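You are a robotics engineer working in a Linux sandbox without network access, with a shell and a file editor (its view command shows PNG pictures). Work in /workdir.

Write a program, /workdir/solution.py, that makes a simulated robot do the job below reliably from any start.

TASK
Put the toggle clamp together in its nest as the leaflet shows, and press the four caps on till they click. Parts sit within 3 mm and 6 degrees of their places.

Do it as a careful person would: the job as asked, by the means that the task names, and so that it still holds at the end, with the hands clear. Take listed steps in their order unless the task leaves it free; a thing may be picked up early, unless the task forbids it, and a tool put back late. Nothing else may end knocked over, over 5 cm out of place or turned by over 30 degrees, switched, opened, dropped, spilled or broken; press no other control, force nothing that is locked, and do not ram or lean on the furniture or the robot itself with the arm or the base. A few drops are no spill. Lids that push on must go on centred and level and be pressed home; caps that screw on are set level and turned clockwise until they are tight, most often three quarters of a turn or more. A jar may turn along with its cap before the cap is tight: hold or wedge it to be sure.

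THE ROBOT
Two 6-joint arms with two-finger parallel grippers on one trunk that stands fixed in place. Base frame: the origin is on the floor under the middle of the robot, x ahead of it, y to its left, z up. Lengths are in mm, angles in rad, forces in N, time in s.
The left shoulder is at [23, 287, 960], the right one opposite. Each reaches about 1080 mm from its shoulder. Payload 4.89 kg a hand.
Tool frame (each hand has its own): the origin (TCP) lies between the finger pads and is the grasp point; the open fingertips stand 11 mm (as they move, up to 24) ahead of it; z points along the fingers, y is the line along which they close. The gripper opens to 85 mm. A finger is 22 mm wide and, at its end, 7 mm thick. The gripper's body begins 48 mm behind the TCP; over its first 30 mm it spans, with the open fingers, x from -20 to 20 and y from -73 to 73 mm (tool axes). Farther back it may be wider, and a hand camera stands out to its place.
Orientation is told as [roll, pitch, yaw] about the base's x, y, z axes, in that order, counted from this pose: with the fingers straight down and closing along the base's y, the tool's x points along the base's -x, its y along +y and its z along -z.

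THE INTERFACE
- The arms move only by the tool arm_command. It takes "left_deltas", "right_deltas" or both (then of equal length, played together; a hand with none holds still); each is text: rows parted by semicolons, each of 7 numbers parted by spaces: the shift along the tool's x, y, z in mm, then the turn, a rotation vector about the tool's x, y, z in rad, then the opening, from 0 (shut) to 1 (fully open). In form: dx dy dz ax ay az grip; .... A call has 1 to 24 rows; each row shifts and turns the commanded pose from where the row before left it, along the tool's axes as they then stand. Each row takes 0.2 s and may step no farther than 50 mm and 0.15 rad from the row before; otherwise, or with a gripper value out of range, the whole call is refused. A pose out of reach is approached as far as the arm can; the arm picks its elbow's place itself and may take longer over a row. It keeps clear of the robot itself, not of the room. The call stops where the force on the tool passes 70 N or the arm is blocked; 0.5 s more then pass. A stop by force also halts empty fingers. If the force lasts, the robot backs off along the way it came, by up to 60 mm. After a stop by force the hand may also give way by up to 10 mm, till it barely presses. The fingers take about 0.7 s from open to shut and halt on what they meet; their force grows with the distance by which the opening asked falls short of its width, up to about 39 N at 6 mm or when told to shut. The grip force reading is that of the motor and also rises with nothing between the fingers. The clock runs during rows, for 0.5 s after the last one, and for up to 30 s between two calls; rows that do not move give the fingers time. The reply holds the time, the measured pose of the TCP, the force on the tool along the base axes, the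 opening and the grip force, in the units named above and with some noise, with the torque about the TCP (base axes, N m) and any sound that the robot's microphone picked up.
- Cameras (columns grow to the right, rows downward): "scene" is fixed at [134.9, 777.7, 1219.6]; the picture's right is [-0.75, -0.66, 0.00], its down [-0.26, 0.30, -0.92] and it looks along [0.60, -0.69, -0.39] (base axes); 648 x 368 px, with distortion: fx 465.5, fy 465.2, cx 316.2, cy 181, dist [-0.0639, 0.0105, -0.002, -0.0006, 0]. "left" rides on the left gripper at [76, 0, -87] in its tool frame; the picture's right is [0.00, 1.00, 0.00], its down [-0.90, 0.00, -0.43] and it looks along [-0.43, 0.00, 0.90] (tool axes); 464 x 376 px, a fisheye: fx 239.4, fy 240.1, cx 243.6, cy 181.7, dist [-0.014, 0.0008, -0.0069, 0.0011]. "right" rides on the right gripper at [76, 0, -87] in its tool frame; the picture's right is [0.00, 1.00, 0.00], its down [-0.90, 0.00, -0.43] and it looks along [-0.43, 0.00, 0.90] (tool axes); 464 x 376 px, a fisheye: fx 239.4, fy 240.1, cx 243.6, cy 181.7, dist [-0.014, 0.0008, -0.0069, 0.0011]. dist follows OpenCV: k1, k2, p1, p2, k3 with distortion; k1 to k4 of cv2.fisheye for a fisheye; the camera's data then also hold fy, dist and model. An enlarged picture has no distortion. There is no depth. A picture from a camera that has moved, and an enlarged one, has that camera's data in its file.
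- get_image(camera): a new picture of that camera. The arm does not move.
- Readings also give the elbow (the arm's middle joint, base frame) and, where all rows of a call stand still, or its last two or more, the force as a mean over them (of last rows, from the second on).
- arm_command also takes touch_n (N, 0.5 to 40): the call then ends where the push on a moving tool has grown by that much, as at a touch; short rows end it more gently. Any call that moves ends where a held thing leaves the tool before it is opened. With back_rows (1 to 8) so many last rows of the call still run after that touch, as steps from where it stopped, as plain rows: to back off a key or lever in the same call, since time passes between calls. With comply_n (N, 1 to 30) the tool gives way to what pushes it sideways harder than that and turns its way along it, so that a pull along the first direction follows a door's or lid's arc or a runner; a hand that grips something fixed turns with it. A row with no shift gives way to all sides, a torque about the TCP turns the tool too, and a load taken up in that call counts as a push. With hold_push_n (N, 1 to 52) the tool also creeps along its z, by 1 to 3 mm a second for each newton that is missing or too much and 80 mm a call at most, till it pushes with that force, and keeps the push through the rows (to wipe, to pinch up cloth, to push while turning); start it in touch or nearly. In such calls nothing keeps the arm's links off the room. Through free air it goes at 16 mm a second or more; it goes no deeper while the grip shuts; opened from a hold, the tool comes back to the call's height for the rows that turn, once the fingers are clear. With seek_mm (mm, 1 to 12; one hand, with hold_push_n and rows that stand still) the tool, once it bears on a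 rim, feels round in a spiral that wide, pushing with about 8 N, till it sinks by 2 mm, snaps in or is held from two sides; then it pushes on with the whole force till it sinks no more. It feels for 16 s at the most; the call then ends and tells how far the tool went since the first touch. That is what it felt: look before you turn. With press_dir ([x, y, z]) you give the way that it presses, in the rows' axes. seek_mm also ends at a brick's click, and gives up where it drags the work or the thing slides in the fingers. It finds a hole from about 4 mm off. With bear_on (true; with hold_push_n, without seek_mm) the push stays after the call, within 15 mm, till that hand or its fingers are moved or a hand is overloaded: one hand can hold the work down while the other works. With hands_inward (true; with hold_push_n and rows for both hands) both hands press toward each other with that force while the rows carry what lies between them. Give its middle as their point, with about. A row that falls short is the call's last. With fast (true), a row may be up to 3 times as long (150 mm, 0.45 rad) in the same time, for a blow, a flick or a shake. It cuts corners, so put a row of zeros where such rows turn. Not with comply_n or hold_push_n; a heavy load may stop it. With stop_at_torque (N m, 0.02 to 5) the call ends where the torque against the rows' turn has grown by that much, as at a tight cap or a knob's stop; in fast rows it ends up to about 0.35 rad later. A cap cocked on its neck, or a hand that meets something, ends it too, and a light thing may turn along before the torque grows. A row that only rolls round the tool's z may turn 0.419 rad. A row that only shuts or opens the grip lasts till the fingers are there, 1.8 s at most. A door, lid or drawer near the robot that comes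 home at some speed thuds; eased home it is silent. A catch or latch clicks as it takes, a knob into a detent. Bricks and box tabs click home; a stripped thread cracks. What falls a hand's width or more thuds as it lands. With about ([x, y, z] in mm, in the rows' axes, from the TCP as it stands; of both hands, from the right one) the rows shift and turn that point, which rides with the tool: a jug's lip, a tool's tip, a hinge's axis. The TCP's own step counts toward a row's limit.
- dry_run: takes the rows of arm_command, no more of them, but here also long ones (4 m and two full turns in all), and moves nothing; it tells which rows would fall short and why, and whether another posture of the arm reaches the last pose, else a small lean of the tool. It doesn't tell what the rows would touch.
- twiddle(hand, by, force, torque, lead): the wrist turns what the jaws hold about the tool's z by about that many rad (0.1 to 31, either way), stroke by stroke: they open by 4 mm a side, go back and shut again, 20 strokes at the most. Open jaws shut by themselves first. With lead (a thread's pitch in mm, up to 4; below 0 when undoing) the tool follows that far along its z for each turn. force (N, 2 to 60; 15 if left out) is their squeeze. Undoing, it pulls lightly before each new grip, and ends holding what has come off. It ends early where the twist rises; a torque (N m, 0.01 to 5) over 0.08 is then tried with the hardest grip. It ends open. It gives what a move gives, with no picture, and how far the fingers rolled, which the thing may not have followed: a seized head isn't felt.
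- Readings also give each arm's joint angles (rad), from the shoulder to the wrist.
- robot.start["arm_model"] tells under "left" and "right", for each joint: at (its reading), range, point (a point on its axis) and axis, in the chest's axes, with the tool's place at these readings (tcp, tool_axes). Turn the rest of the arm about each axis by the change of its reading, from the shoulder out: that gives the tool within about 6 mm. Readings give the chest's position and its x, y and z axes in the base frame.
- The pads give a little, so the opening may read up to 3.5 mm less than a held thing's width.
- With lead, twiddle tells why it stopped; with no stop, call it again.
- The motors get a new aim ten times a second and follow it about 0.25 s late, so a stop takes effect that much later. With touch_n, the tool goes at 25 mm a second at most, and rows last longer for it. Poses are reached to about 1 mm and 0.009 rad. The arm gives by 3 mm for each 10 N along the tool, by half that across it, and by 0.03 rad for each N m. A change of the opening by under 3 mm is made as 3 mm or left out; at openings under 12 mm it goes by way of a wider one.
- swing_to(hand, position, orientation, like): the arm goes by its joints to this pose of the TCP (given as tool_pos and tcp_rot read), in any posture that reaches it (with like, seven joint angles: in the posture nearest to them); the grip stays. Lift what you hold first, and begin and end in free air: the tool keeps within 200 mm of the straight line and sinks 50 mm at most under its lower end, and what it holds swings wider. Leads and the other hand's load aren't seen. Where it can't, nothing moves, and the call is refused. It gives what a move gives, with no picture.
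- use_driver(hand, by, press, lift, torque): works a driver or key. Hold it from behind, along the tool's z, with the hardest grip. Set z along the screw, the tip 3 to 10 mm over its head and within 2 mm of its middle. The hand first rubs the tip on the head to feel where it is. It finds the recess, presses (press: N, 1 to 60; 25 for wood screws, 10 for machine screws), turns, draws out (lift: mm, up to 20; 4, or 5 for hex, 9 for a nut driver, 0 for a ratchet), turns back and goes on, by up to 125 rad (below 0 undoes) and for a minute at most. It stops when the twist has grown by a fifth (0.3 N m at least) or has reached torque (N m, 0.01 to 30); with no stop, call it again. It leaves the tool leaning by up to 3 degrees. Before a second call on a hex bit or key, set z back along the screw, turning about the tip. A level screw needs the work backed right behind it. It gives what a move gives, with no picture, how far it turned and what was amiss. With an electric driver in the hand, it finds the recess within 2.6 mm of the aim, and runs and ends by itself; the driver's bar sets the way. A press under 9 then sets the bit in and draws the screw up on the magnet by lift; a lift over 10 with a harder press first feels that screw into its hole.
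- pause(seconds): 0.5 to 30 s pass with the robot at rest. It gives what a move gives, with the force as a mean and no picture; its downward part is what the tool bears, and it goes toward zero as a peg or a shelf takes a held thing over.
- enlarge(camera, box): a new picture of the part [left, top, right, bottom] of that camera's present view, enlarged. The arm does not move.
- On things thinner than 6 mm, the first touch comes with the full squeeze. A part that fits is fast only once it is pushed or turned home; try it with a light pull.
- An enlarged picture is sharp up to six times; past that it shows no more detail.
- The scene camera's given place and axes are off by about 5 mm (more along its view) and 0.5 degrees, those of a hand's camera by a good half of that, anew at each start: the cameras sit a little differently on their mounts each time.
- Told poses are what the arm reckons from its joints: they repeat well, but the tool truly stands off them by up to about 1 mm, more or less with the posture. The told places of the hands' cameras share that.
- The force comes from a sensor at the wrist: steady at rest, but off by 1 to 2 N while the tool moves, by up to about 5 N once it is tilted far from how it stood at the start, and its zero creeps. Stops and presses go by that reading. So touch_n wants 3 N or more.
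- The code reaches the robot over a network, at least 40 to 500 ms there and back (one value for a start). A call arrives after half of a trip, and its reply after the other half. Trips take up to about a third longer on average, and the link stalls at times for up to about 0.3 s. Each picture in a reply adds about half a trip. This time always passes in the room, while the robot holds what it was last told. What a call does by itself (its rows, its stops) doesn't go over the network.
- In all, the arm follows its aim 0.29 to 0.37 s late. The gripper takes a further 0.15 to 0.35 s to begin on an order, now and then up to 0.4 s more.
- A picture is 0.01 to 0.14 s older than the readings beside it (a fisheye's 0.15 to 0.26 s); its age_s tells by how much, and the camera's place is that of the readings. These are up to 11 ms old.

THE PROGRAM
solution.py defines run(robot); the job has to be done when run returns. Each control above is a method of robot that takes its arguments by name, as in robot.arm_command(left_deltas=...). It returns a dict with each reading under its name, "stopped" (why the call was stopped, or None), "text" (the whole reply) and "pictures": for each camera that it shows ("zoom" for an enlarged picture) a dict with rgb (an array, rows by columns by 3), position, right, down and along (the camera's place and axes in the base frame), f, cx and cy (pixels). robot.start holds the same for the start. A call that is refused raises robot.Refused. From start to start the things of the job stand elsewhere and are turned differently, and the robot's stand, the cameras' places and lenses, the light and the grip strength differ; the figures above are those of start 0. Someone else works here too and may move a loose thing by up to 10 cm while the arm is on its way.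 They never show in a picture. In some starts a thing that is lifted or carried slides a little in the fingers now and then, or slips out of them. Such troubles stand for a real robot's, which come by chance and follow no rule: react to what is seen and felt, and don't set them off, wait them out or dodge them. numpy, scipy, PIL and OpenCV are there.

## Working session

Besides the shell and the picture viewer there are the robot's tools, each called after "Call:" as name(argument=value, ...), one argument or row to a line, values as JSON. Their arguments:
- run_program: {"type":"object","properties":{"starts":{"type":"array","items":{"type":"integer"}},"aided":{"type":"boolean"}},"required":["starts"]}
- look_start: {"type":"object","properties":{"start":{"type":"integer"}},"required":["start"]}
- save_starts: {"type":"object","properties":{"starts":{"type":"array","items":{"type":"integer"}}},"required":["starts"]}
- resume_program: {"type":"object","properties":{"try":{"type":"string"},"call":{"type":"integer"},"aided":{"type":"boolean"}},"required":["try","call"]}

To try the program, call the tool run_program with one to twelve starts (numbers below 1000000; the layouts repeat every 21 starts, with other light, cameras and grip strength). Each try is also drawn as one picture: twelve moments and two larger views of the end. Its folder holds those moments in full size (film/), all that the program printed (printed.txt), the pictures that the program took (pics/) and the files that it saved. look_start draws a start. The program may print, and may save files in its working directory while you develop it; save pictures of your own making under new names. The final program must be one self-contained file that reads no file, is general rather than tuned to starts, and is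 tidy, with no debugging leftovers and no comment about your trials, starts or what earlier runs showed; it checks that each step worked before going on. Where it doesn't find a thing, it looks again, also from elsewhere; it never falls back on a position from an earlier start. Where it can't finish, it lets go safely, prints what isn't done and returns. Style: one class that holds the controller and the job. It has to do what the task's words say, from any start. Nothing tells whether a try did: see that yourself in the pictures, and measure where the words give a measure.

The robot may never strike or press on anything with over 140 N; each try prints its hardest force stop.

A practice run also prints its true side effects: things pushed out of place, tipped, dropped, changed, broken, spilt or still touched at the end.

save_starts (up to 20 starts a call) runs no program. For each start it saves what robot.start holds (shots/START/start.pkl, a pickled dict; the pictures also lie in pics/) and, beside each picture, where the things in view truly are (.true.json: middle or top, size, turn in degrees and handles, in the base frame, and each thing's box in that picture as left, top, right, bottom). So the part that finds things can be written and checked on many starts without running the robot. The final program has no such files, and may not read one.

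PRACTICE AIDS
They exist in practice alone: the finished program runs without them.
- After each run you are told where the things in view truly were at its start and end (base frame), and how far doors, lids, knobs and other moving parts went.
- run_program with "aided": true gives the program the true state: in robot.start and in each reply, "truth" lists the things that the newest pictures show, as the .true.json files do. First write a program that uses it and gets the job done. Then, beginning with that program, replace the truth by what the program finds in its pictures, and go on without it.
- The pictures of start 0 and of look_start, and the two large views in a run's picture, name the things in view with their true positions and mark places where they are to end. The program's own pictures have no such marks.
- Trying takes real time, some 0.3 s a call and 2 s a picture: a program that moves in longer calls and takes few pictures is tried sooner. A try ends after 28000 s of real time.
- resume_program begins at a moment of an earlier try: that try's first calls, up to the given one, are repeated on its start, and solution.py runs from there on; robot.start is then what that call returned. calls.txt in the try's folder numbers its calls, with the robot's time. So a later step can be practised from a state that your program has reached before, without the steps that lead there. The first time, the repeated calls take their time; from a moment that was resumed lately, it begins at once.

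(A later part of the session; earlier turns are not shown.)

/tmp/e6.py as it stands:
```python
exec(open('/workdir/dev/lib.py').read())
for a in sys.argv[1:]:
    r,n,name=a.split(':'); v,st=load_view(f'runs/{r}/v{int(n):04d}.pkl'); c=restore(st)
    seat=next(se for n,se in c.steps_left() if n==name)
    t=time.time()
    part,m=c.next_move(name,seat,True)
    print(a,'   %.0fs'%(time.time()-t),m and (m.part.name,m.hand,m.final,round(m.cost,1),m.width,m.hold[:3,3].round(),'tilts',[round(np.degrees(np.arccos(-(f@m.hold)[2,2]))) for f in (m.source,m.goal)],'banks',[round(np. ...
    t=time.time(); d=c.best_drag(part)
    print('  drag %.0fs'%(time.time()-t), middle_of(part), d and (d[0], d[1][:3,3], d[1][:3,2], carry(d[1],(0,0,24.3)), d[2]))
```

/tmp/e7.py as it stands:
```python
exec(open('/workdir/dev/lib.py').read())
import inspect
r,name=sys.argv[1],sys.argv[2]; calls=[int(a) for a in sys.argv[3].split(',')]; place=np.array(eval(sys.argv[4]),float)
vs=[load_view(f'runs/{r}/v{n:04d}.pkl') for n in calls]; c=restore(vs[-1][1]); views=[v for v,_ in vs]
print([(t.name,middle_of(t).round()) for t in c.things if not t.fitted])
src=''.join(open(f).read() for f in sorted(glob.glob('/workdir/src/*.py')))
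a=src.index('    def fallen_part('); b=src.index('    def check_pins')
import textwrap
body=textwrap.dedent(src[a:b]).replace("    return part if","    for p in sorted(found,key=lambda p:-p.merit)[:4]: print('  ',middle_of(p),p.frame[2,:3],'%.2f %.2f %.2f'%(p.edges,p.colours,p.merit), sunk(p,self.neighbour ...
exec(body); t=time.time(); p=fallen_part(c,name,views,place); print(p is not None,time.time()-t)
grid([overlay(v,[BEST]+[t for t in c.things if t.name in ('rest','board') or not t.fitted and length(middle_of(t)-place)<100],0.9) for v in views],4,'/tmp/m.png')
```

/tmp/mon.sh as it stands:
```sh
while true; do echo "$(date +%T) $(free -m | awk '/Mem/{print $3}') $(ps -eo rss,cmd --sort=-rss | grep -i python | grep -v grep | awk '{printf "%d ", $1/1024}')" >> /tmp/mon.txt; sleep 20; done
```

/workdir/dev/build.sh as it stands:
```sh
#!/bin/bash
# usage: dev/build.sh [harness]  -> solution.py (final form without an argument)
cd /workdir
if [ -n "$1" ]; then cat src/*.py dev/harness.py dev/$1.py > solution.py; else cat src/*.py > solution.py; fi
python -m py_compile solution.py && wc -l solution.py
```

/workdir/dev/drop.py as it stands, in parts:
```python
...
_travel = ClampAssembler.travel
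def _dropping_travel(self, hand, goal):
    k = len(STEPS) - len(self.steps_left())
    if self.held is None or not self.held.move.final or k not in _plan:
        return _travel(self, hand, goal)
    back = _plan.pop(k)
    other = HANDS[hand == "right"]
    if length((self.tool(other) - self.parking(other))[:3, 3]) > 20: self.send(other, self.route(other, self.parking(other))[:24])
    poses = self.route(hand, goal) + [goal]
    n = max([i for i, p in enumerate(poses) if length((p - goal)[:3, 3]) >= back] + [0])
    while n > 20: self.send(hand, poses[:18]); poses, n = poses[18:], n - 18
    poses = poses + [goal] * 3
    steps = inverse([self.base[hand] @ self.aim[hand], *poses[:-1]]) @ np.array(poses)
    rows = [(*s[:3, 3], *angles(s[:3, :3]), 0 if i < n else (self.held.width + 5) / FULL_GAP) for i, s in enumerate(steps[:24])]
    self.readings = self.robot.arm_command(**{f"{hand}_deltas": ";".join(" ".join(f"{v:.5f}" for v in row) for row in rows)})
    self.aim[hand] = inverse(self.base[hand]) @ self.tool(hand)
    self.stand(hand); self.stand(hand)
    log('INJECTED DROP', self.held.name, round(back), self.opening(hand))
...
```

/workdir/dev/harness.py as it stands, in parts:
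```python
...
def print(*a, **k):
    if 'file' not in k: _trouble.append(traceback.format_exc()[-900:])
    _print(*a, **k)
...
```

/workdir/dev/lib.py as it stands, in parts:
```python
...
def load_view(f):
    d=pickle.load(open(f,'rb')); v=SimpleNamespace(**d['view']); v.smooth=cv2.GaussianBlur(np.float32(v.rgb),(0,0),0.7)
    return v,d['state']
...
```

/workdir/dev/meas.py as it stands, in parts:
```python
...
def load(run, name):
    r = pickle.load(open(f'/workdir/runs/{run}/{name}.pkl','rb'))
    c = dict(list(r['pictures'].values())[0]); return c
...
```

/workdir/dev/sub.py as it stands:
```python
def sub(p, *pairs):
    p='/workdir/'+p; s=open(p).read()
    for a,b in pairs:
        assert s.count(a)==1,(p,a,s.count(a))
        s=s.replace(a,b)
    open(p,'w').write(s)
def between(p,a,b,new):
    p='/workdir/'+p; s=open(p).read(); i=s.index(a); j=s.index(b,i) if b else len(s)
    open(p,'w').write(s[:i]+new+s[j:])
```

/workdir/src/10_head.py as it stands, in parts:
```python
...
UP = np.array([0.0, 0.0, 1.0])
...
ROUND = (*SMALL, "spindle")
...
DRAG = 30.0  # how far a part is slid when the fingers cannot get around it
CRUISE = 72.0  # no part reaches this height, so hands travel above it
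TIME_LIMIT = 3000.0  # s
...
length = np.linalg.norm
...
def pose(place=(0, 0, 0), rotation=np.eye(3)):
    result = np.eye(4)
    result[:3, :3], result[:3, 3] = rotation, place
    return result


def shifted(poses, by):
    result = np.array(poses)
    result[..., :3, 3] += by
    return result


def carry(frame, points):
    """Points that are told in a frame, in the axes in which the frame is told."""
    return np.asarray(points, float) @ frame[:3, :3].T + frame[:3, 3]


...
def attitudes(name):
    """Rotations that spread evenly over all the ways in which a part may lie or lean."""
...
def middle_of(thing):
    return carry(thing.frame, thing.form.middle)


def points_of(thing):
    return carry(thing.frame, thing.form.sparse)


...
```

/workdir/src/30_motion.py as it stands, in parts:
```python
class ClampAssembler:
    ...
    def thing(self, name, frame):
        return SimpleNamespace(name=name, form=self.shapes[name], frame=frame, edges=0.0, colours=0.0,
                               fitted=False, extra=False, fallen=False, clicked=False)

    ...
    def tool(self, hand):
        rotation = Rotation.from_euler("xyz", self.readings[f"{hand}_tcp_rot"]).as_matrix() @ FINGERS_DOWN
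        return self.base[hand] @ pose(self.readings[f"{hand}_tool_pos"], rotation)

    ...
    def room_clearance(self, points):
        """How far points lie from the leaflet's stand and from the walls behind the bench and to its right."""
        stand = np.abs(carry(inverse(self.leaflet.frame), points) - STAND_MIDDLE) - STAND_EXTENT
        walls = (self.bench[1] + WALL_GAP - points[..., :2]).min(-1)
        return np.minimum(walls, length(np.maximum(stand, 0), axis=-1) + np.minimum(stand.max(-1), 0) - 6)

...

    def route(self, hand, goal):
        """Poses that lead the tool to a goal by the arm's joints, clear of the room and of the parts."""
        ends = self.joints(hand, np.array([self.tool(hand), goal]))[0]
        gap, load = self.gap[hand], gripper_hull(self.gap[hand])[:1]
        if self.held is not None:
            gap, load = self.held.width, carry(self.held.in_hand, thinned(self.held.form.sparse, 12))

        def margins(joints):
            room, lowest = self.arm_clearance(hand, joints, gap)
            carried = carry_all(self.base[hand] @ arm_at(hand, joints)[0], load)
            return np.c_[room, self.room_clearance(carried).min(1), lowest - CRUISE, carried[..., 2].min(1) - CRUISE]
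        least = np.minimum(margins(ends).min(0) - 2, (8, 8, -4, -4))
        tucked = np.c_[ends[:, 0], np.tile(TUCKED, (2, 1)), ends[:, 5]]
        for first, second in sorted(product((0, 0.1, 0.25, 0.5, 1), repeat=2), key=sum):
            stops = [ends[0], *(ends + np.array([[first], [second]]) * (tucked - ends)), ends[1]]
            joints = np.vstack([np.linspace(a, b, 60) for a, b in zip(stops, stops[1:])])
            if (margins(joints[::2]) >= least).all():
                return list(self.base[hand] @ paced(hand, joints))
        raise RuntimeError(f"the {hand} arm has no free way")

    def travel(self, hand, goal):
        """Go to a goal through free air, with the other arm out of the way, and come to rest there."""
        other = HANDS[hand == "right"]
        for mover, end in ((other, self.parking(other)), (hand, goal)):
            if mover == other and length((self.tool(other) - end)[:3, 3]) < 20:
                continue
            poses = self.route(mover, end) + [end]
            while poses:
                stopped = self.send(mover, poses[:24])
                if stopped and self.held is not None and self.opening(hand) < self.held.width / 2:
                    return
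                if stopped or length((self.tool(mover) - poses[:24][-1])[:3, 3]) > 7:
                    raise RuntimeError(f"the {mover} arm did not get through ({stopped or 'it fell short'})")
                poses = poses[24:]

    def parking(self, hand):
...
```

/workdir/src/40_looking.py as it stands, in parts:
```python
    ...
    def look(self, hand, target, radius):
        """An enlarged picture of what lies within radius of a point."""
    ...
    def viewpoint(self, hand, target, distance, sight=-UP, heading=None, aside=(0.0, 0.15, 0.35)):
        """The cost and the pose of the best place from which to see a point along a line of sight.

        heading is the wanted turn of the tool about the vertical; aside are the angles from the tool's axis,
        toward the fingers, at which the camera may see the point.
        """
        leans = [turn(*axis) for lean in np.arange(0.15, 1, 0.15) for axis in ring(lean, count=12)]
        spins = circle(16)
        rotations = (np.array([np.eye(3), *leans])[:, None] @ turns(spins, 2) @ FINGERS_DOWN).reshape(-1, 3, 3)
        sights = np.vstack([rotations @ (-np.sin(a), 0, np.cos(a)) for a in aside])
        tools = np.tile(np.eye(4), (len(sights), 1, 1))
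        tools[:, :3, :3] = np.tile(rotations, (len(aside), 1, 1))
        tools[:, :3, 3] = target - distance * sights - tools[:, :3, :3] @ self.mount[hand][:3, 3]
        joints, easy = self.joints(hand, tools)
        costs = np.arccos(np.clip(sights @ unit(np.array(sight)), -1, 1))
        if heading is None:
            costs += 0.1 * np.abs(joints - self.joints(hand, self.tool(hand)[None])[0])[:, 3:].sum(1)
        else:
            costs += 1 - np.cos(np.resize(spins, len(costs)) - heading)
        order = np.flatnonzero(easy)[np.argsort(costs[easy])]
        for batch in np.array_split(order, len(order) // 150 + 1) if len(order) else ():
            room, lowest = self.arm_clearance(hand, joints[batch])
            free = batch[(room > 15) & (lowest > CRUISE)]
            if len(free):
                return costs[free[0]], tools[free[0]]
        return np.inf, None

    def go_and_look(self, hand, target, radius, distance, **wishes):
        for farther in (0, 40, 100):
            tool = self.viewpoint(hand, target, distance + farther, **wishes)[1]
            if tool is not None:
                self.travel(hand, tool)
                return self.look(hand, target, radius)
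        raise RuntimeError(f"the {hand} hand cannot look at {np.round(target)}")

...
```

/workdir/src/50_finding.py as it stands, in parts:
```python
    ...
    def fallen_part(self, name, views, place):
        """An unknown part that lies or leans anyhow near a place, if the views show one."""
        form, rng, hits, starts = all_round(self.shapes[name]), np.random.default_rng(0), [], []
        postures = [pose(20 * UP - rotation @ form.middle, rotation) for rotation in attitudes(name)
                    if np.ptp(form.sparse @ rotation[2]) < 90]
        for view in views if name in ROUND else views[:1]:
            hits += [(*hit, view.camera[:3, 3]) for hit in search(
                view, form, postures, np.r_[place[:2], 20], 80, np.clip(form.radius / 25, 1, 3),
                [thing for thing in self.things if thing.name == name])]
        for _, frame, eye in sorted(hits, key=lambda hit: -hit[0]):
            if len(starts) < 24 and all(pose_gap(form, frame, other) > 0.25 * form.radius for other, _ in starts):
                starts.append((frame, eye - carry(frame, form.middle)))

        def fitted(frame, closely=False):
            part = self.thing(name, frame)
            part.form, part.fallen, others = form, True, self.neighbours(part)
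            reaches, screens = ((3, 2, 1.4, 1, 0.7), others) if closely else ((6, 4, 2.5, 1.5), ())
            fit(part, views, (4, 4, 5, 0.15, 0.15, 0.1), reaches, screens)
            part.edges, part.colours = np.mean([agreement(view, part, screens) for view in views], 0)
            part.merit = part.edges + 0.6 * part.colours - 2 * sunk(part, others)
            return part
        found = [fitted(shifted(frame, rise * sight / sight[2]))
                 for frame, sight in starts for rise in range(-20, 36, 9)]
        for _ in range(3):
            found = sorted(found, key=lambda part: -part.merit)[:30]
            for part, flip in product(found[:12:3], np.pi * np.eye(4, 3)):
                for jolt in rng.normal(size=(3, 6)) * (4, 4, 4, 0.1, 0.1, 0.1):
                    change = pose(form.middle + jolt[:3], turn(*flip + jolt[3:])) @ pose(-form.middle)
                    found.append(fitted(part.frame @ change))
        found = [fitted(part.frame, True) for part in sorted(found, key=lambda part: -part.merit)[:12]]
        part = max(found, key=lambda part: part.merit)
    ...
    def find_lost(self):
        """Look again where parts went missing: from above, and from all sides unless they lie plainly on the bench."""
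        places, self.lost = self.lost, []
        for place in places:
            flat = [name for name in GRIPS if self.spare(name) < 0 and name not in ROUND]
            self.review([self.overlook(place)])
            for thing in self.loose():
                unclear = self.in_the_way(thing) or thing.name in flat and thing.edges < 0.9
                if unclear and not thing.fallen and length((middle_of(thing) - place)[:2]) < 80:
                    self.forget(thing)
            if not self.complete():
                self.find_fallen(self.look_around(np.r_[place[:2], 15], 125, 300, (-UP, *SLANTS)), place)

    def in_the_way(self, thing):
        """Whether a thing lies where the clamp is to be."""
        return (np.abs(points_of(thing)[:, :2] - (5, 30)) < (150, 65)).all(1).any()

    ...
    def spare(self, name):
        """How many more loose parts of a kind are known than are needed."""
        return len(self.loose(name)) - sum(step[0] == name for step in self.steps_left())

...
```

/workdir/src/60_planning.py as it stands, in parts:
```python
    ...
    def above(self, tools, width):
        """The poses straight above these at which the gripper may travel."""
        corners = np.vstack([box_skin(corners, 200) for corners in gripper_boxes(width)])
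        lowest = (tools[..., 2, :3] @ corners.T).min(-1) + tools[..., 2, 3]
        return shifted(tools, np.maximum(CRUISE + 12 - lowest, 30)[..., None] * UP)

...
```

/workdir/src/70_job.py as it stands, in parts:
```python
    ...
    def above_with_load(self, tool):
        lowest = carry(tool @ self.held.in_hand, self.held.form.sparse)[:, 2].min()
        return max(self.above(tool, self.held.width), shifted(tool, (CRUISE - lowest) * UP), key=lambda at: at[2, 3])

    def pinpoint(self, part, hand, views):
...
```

View /tmp/m.png

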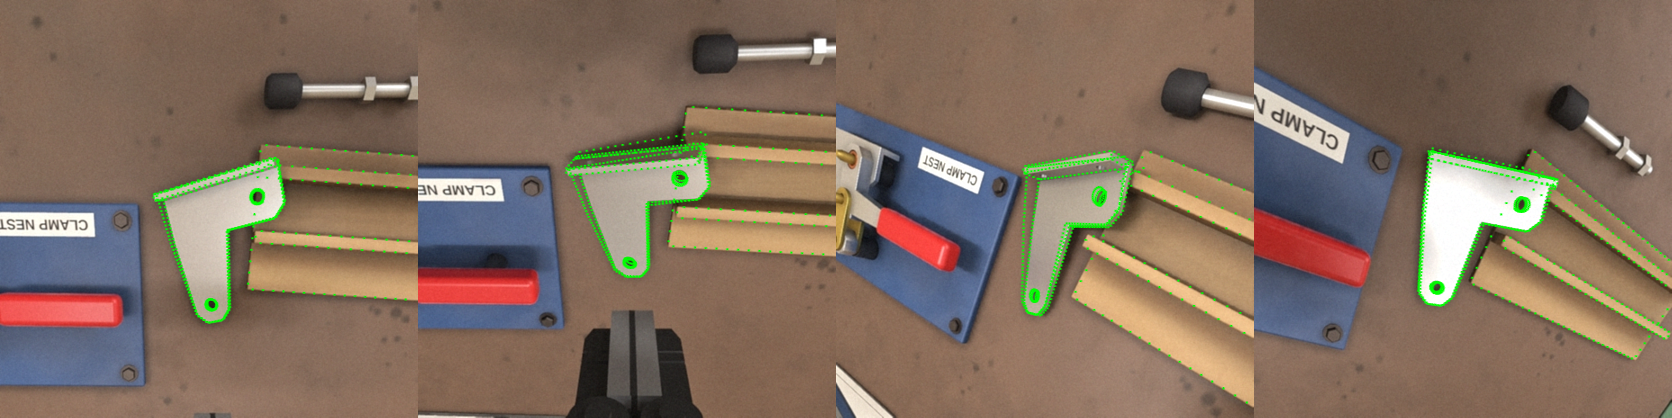

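```bash
cd /workdir; export OMP_NUM_THREADS=1 OPENBLAS_NUM_THREADS=1; cat > /tmp/p3.py <<'EOF'
exec(open('/workdir/dev/sub.py').read())
sub('src/50_finding.py',
 ('''                unclear = self.in_the_way(thing) or thing.name in flat and thing.edges < 0.9
''','''                unclear = self.in_the_way(thing) or self.spare(thing.name) > 0 or thing.name in flat and thing.edges < 0.9
'''),
 ('''        postures = [pose(20 * UP - rotation @ form.middle, rotation) for rotation in attitudes(name)
                    if np.ptp(form.sparse @ rotation[2]) < 90]
        for view in views if name in ROUND else views[:1]:
''','''        postures = [pose(20 * UP - rotation @ form.middle, rotation) for rotation in attitudes(name)
                    if np.ptp(form.sparse @ rotation[2]) < 105]
        for view in views if name in ROUND else views[:2]:
'''),
 ('range(-20, 36, 9)','range(-20, 45, 9)'))
EOF
python /tmp/p3.py; python /tmp/e7.py 019_start113 "upper cheek" 498,500,502,504 "(-62,49,0)"
python - <<'EOF'
exec(open('/workdir/dev/lib.py').read())
for n in (684,686):
    v,st=load_view(f'runs/019_start129/v{n:04d}.pkl'); r=st['readings']
    print(v.name,{k:r[k] for k in r if 'pos' in k or 'elbow' in k or 'joint' in k or 'rot' in k})
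st=pickle.load(open('runs/019_start129/final.pkl','rb')); r=st['readings']; print({k:r[k] for k in r if 'pos' in k or 'elbow' in k or 'joint' in k or 'rot' in k})
EOF
W=200 dev/lg 019_start129 644 688 | cut -c1-150
```

```text
[('rest', array([-334.,  100.,    4.])), ('board', array([349.,  33.,   1.])), ('cap', array([215., -94.,  -1.])), ('cap', array([188., 149.,  -1.])), ('cap', array([  45., -128.,   -1.])), ('cap', array([-26., -98.,  -1.])), ('spindle', array([-303., -145.,    1.]))]
   [-74.9    3.66  48.82] [0.   1.   0.01] 0.90 0.54 1.06 0.08062330623306233
   [-74.91   3.66  48.83] [0.   1.   0.01] 0.90 0.54 1.06 0.08062330623306233
   [-73.     3.53  50.03] [0.06 1.   0.01] 0.70 0.54 0.96 0.03590785907859079
   [-75.34   2.22  48.96] [-0.    1.   -0.04] 0.66 0.55 0.88 0.05555555555555555
True 42.129196882247925
left {'left_tool_pos': [831.8, 44.7, 965.9], 'left_tcp_rot': [-0.173, 0.576, -2.409], 'left_joint angles': [0.454, 1.0, 0.0, 0.644, 1.693, 2.168, -1.918], 'left_elbow': [378.1, 256.8, 1190.0], 'right_tool_pos': [481.9, -361.2, 1084.1], 'right_tcp_rot': [0.002, 0.0, -0.18], 'right_joint angles': [-0.183, -0.201, 0.0, 1.899, 1.698, 1.569, -0.003], 'right_elbow': [-22.0, -397.9, 1376.9], "left joints allow a turn about the tool's z of": [1.047, -4.887], 'chest position': [0.1, 0.0, 960.1]}
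left {'left_tool_pos': [606.7, 44.4, 966.1], 'left_tcp_rot': [-0.176, 0.581, -2.407], 'left_joint angles': [0.606, 0.531, 0.0, 1.447, 1.92, 2.171, -1.73], 'left_elbow': [232.9, 292.0, 1327.1], 'right_tool_pos': [482.0, -361.1, 1084.1], 'right_tcp_rot': [0.002, 0.002, -0.18], 'right_joint angles': [-0.182, -0.201, 0.0, 1.899, 1.698, 1.569, -0.002], 'right_elbow': [-22.0, -397.9, 1376.9], "left joints allow a turn about the tool's z of": [1.222, -4.712], 'chest position': [0.1, 0.0, 960.1]}
{'left_tool_pos': [452.7, 584.9, 1083.7], 'left_tcp_rot': [0.002, 0.0, 0.717], 'left_joint angles': [-0.717, -0.199, 0.0, 1.901, 1.7, 1.573, 0.0], 'left_elbow': [1.1, 359.0, 1377.0], 'right_tool_pos': [481.8, -361.1, 1084.2], 'right_tcp_rot': [0.002, 0.0, -0.18], 'right_joint angles': [-0.183, -0.201, 0.0, 1.899, 1.698, 1.569, -0.002], 'right_elbow': [-22.0, -397.9, 1376.9], "right joints allow a turn about the tool's z of": [2.967, -2.967], 'chest position': [0.1, 0.0, 960.1]}
646 surveyed [('rest', -349, -22, 4), ('board', 342, 48, 1), ('cap', 337, -132, -1), ('cap', 316, 277, -1), ('pin', 0, 0, 31), ('pin', -1, 33, 31), ('
646 STEP upper cheek [0. 0. 36.]
646 LOOK FOR {'lower cheek': 1, 'upper cheek': -1}
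673 surveyed [('rest', -348, -21, 4), ('board', 342, 48, 1), ('cap', 337, -132, -1), ('cap', 315, 276, -2), ('pin', 0, 0, 31), ('pin', -1, 33, 31), ('
687 REPLY {} | left hand out of reach, approached as far as the arm can: row 6 (row 6: the arm would meet the other arm; short by 7.0 mm and 0.0 rad)
687 TROUBLE [' ~~~~~~~~~~~^^^^^^^\n File "solution.py", line 2007, in outer\n r = inner(self, *a, **k)\n File "solution.py", line 1376, in survey\n vi
```

View /tmp/m.png

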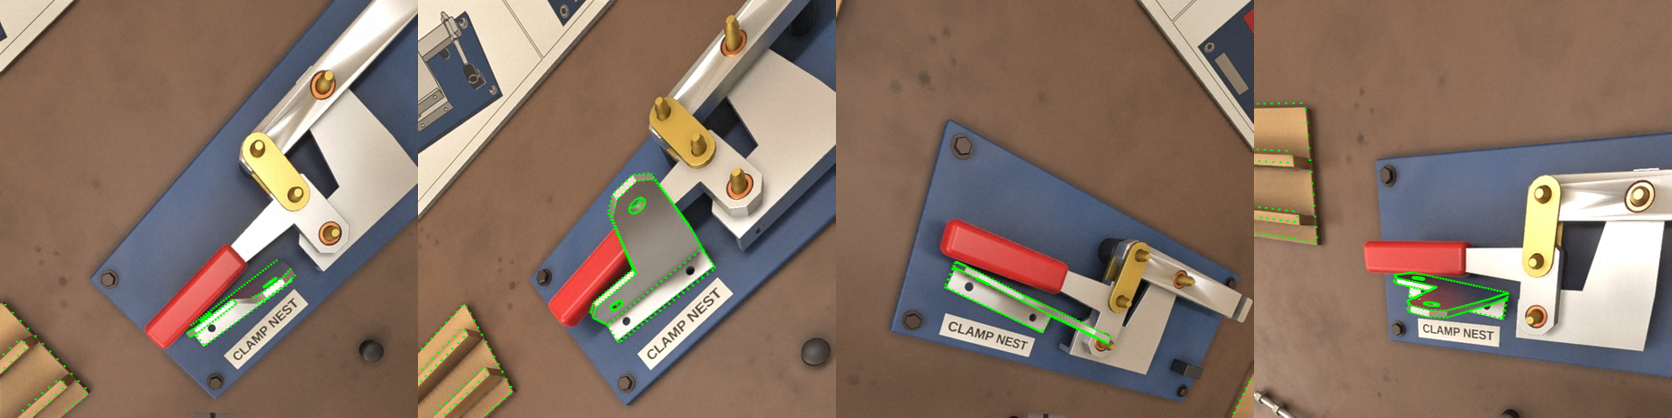

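```bash
cd /workdir; export OMP_NUM_THREADS=1 OPENBLAS_NUM_THREADS=1; cat > /tmp/p4.py <<'EOF'
exec(open('/workdir/dev/sub.py').read())
sub('src/10_head.py',
 ('CRUISE = 72.0  # no part reaches this height, so hands travel above it','CRUISE = 72.0  # only a part that has fallen may reach this height, so hands travel above it'))
sub('src/30_motion.py',
 ('''    def route(self, hand, goal):''','''    def cruise(self):
        """The height above which hands and what they carry may travel."""
        return max([CRUISE] + [points_of(thing)[:, 2].max() + 10 for thing in self.things if thing.fallen])

    def route(self, hand, goal):'''),
 ('''            return np.c_[room, self.room_clearance(carried).min(1), lowest - CRUISE, carried[..., 2].min(1) - CRUISE]
''','''            heights = np.c_[lowest, carried[..., 2].min(1)] - self.cruise()
            return np.c_[room, self.room_clearance(carried).min(1), heights]
'''),
 ('''    def travel(self, hand, goal):
        """Go to a goal through free air, with the other arm out of the way, and come to rest there."""
''','''    def travel(self, hand, goal, exactly=True):
        """Go to a goal (or, if not exactly, as far as the arm can) through free air, with the other arm out of the way."""
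'''.replace('(or, if not exactly, as far as the arm can) through free air, with','(if not exactly, as far as the arm can) through free air, with')),
 ('''                if stopped or length((self.tool(mover) - poses[:24][-1])[:3, 3]) > 7:
                    raise RuntimeError(f"the {mover} arm did not get through ({stopped or 'it fell short'})")
                poses = poses[24:]
''','''                short = length((self.tool(mover) - poses[:24][-1])[:3, 3]) > 7
                if stopped or short and exactly:
                    raise RuntimeError(f"the {mover} arm did not get through ({stopped or 'it fell short'})")
                poses = [] if short else poses[24:]
'''))
sub('src/40_looking.py', ('lowest > CRUISE','lowest > self.cruise()'),
 ('''                self.travel(hand, tool)
                return self.look(''','''                self.travel(hand, tool, exactly=False)
                return self.look('''))
sub('src/60_planning.py', ('CRUISE + 12','self.cruise() + 12'))
sub('src/70_job.py', ('''        lowest = carry(tool @ self.held.in_hand, self.held.form.sparse)[:, 2].min()
        return max(self.above(tool, self.held.width), shifted(tool, (CRUISE - lowest) * UP), key=lambda at: at[2, 3])
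''','''        rise = self.cruise() - carry(tool @ self.held.in_hand, self.held.form.sparse)[:, 2].min()
        return max(self.above(tool, self.held.width), shifted(tool, rise * UP), key=lambda frame: frame[2, 3])
'''))
sub('src/50_finding.py',
 ('''                unclear = self.in_the_way(thing) or self.spare(thing.name) > 0 or thing.name in flat and thing.edges < 0.9
                if unclear and not thing.fallen and length((middle_of(thing) - place)[:2]) < 80:
''','''                dubious = self.spare(thing.name) > 0 or thing.name in flat and thing.edges < 0.9
                near = length((middle_of(thing) - place)[:2]) < 80
                if near and not thing.fallen and (dubious or self.in_the_way(thing)):
'''))
sub('dev/drop.py',('def _dropping_travel(self, hand, goal):','def _dropping_travel(self, hand, goal, **kw):'),('return _travel(self, hand, goal)','return _travel(self, hand, goal, **kw)'))
EOF
python /tmp/p4.py; for f in src/*.py; do awk -v f=$f 'length>120{print f":"NR": "$0}' $f; done; grep -c "PINPOINT FAILED" runs/01[34]*/log.txt | awk -F: '{s+=$2} END {print s}'; grep -B1 "PINPOINT FAILED" runs/01[34]*/log.txt | cut -c1-150 | head -30; python dev/show.py 0.7 5 019_start128:235 019_start130:438 019_start135:456 019_start140:298 019_start143:294
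```

```text
11
runs/013_start78/log.txt-[399 151] MOVE cap right final cost 1.4 fall 0 from [193.  56.  -1.] tilts [0, 0]
runs/013_start78/log.txt:[402 152] PINPOINT FAILED [0.  0.  0.1] [-0. -0.  0.] 0.53 z -7.8
--
runs/014_start102/log.txt-[257 116] MOVE link right final cost 1.4 fall 0 from [437. 118.  12.] tilts [5, 5]
runs/014_start102/log.txt:[260 118] PINPOINT FAILED [ 0.  -0.   0.9] [ 0.1 -0.1  0. ] 0.7 z 10.5
--
runs/014_start102/log.txt-[348 141] MOVE cap right final cost 1.1 fall 0 from [190.  17.  -1.] tilts [0, 0]
runs/014_start102/log.txt:[351 142] PINPOINT FAILED [ 0.1 -0.   0.2] [ 0. -0. -0.] 0.5 z -7.7
--
runs/014_start104/log.txt-[900 781] MOVE arm right final cost 1.3 fall 0 from [57. 69. 30.] tilts [1, 0]
runs/014_start104/log.txt:[904 785] PINPOINT FAILED [-0.5 -1.2  0.3] [10.3 -2.6  2.5] 0.58 z 20.7
--
runs/014_start104/log.txt-[907 818] MOVE arm right final cost 1.6 fall 0 from [67. 70. 30.] tilts [32, 30]
runs/014_start104/log.txt:[910 818] PINPOINT FAILED [ 1.6 -0.2  7. ] [-5.4  9.3  0.6] 0.95 z 44.3
--
runs/014_start104/log.txt-[1293 1567] MOVE handle left  cost 4.9 fall 0 from [-47. -19.  25.] tilts [8, 5]
runs/014_start104/log.txt:[1297 1567] PINPOINT FAILED [ 1.1 -0.8 -1.2] [ 0.1 -5.8  0.9] 0.87 z 27.5
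--
runs/014_start104/log.txt-[1342 1757] MOVE upper cheek right  cost 1.7 fall 0 from [77. 29. 33.] tilts [0, 0]
runs/014_start104/log.txt:[1346 1758] PINPOINT FAILED [-1.1  0.5  9.3] [ 1.6 -1.6  0.5] 0.89 z 32.9
--
runs/014_start104/log.txt-[1371 1900] MOVE upper cheek right  cost 1.8 fall 0 from [77. 29. 33.] tilts [0, 0]
runs/014_start104/log.txt:[1375 1901] PINPOINT FAILED [-0.9  0.4 10. ] [ 1.8 -1.1  0.6] 0.9 z 33.3
--
runs/014_start104/log.txt-[1394 2009] MOVE upper cheek right  cost 2.1 fall 0 from [79. 30. 33.] tilts [20, 20]
runs/014_start104/log.txt:[1398 2015] PINPOINT FAILED [-1.1 -3.2  0.5] [ 4.8 14.8  4.9] 0.61 z 17.1
--
runs/014_start87/log.txt-[324 142] MOVE cap left final cost 1.1 fall 0 from [  91. -150.   -1.] tilts [0, 0]
runs/014_start87/log.txt:[327 143] PINPOINT FAILED [ 0.  -0.  -0.2] [ 0.  0. -0.] 0.51 z -7.5
--
```

View /tmp/m.png

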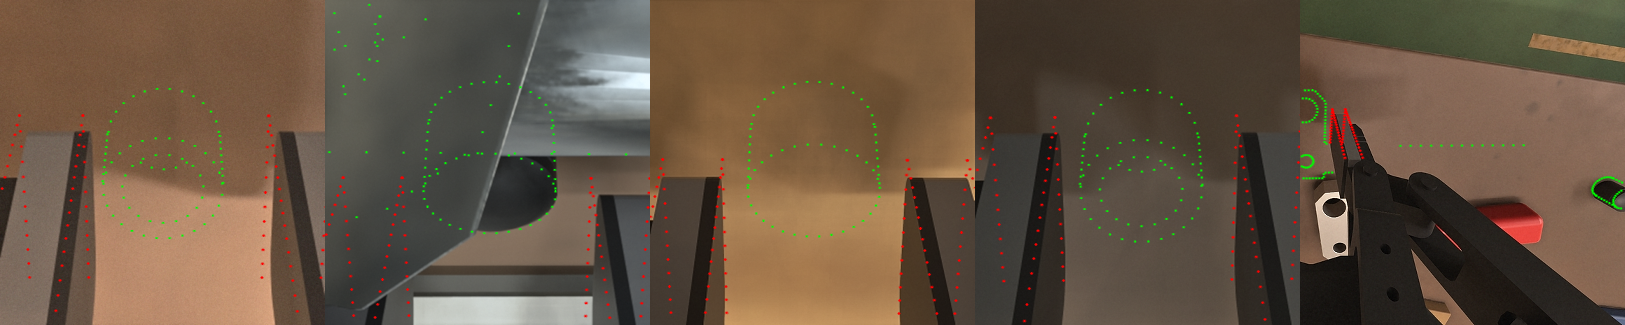

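```bash
cd /workdir && export OMP_NUM_THREADS=1 OPENBLAS_NUM_THREADS=1 && dev/build.sh && python -m py_compile solution.py && wc -l solution.py && timeout 300 python /tmp/e6.py 017_start113:345:link 2>&1 | tail -20; ps aux | grep -c mon.sh; free -g; nproc
```

```text
1972 solution.py
1972 solution.py
017_start113:345:link    2s ('link', 'right', False, np.float64(2.6), 54, array([-6., 18., 25.]), 'tilts', [11, 10], 'banks', [1, 0], 'up', array([0., 0., 1.]))
  drag 0s [462.85  83.79  -6.01] ('right', array([457.74,  80.96,  24.24]), array([ 0.49,  0.28, -0.83]), array([469.63,  87.82,   4.19]), array([30.,  0.,  0.]))
2
               total        used        free      shared  buff/cache   available
Mem:               3           0           3           0           0           3
Swap:              0           0           0
1
```

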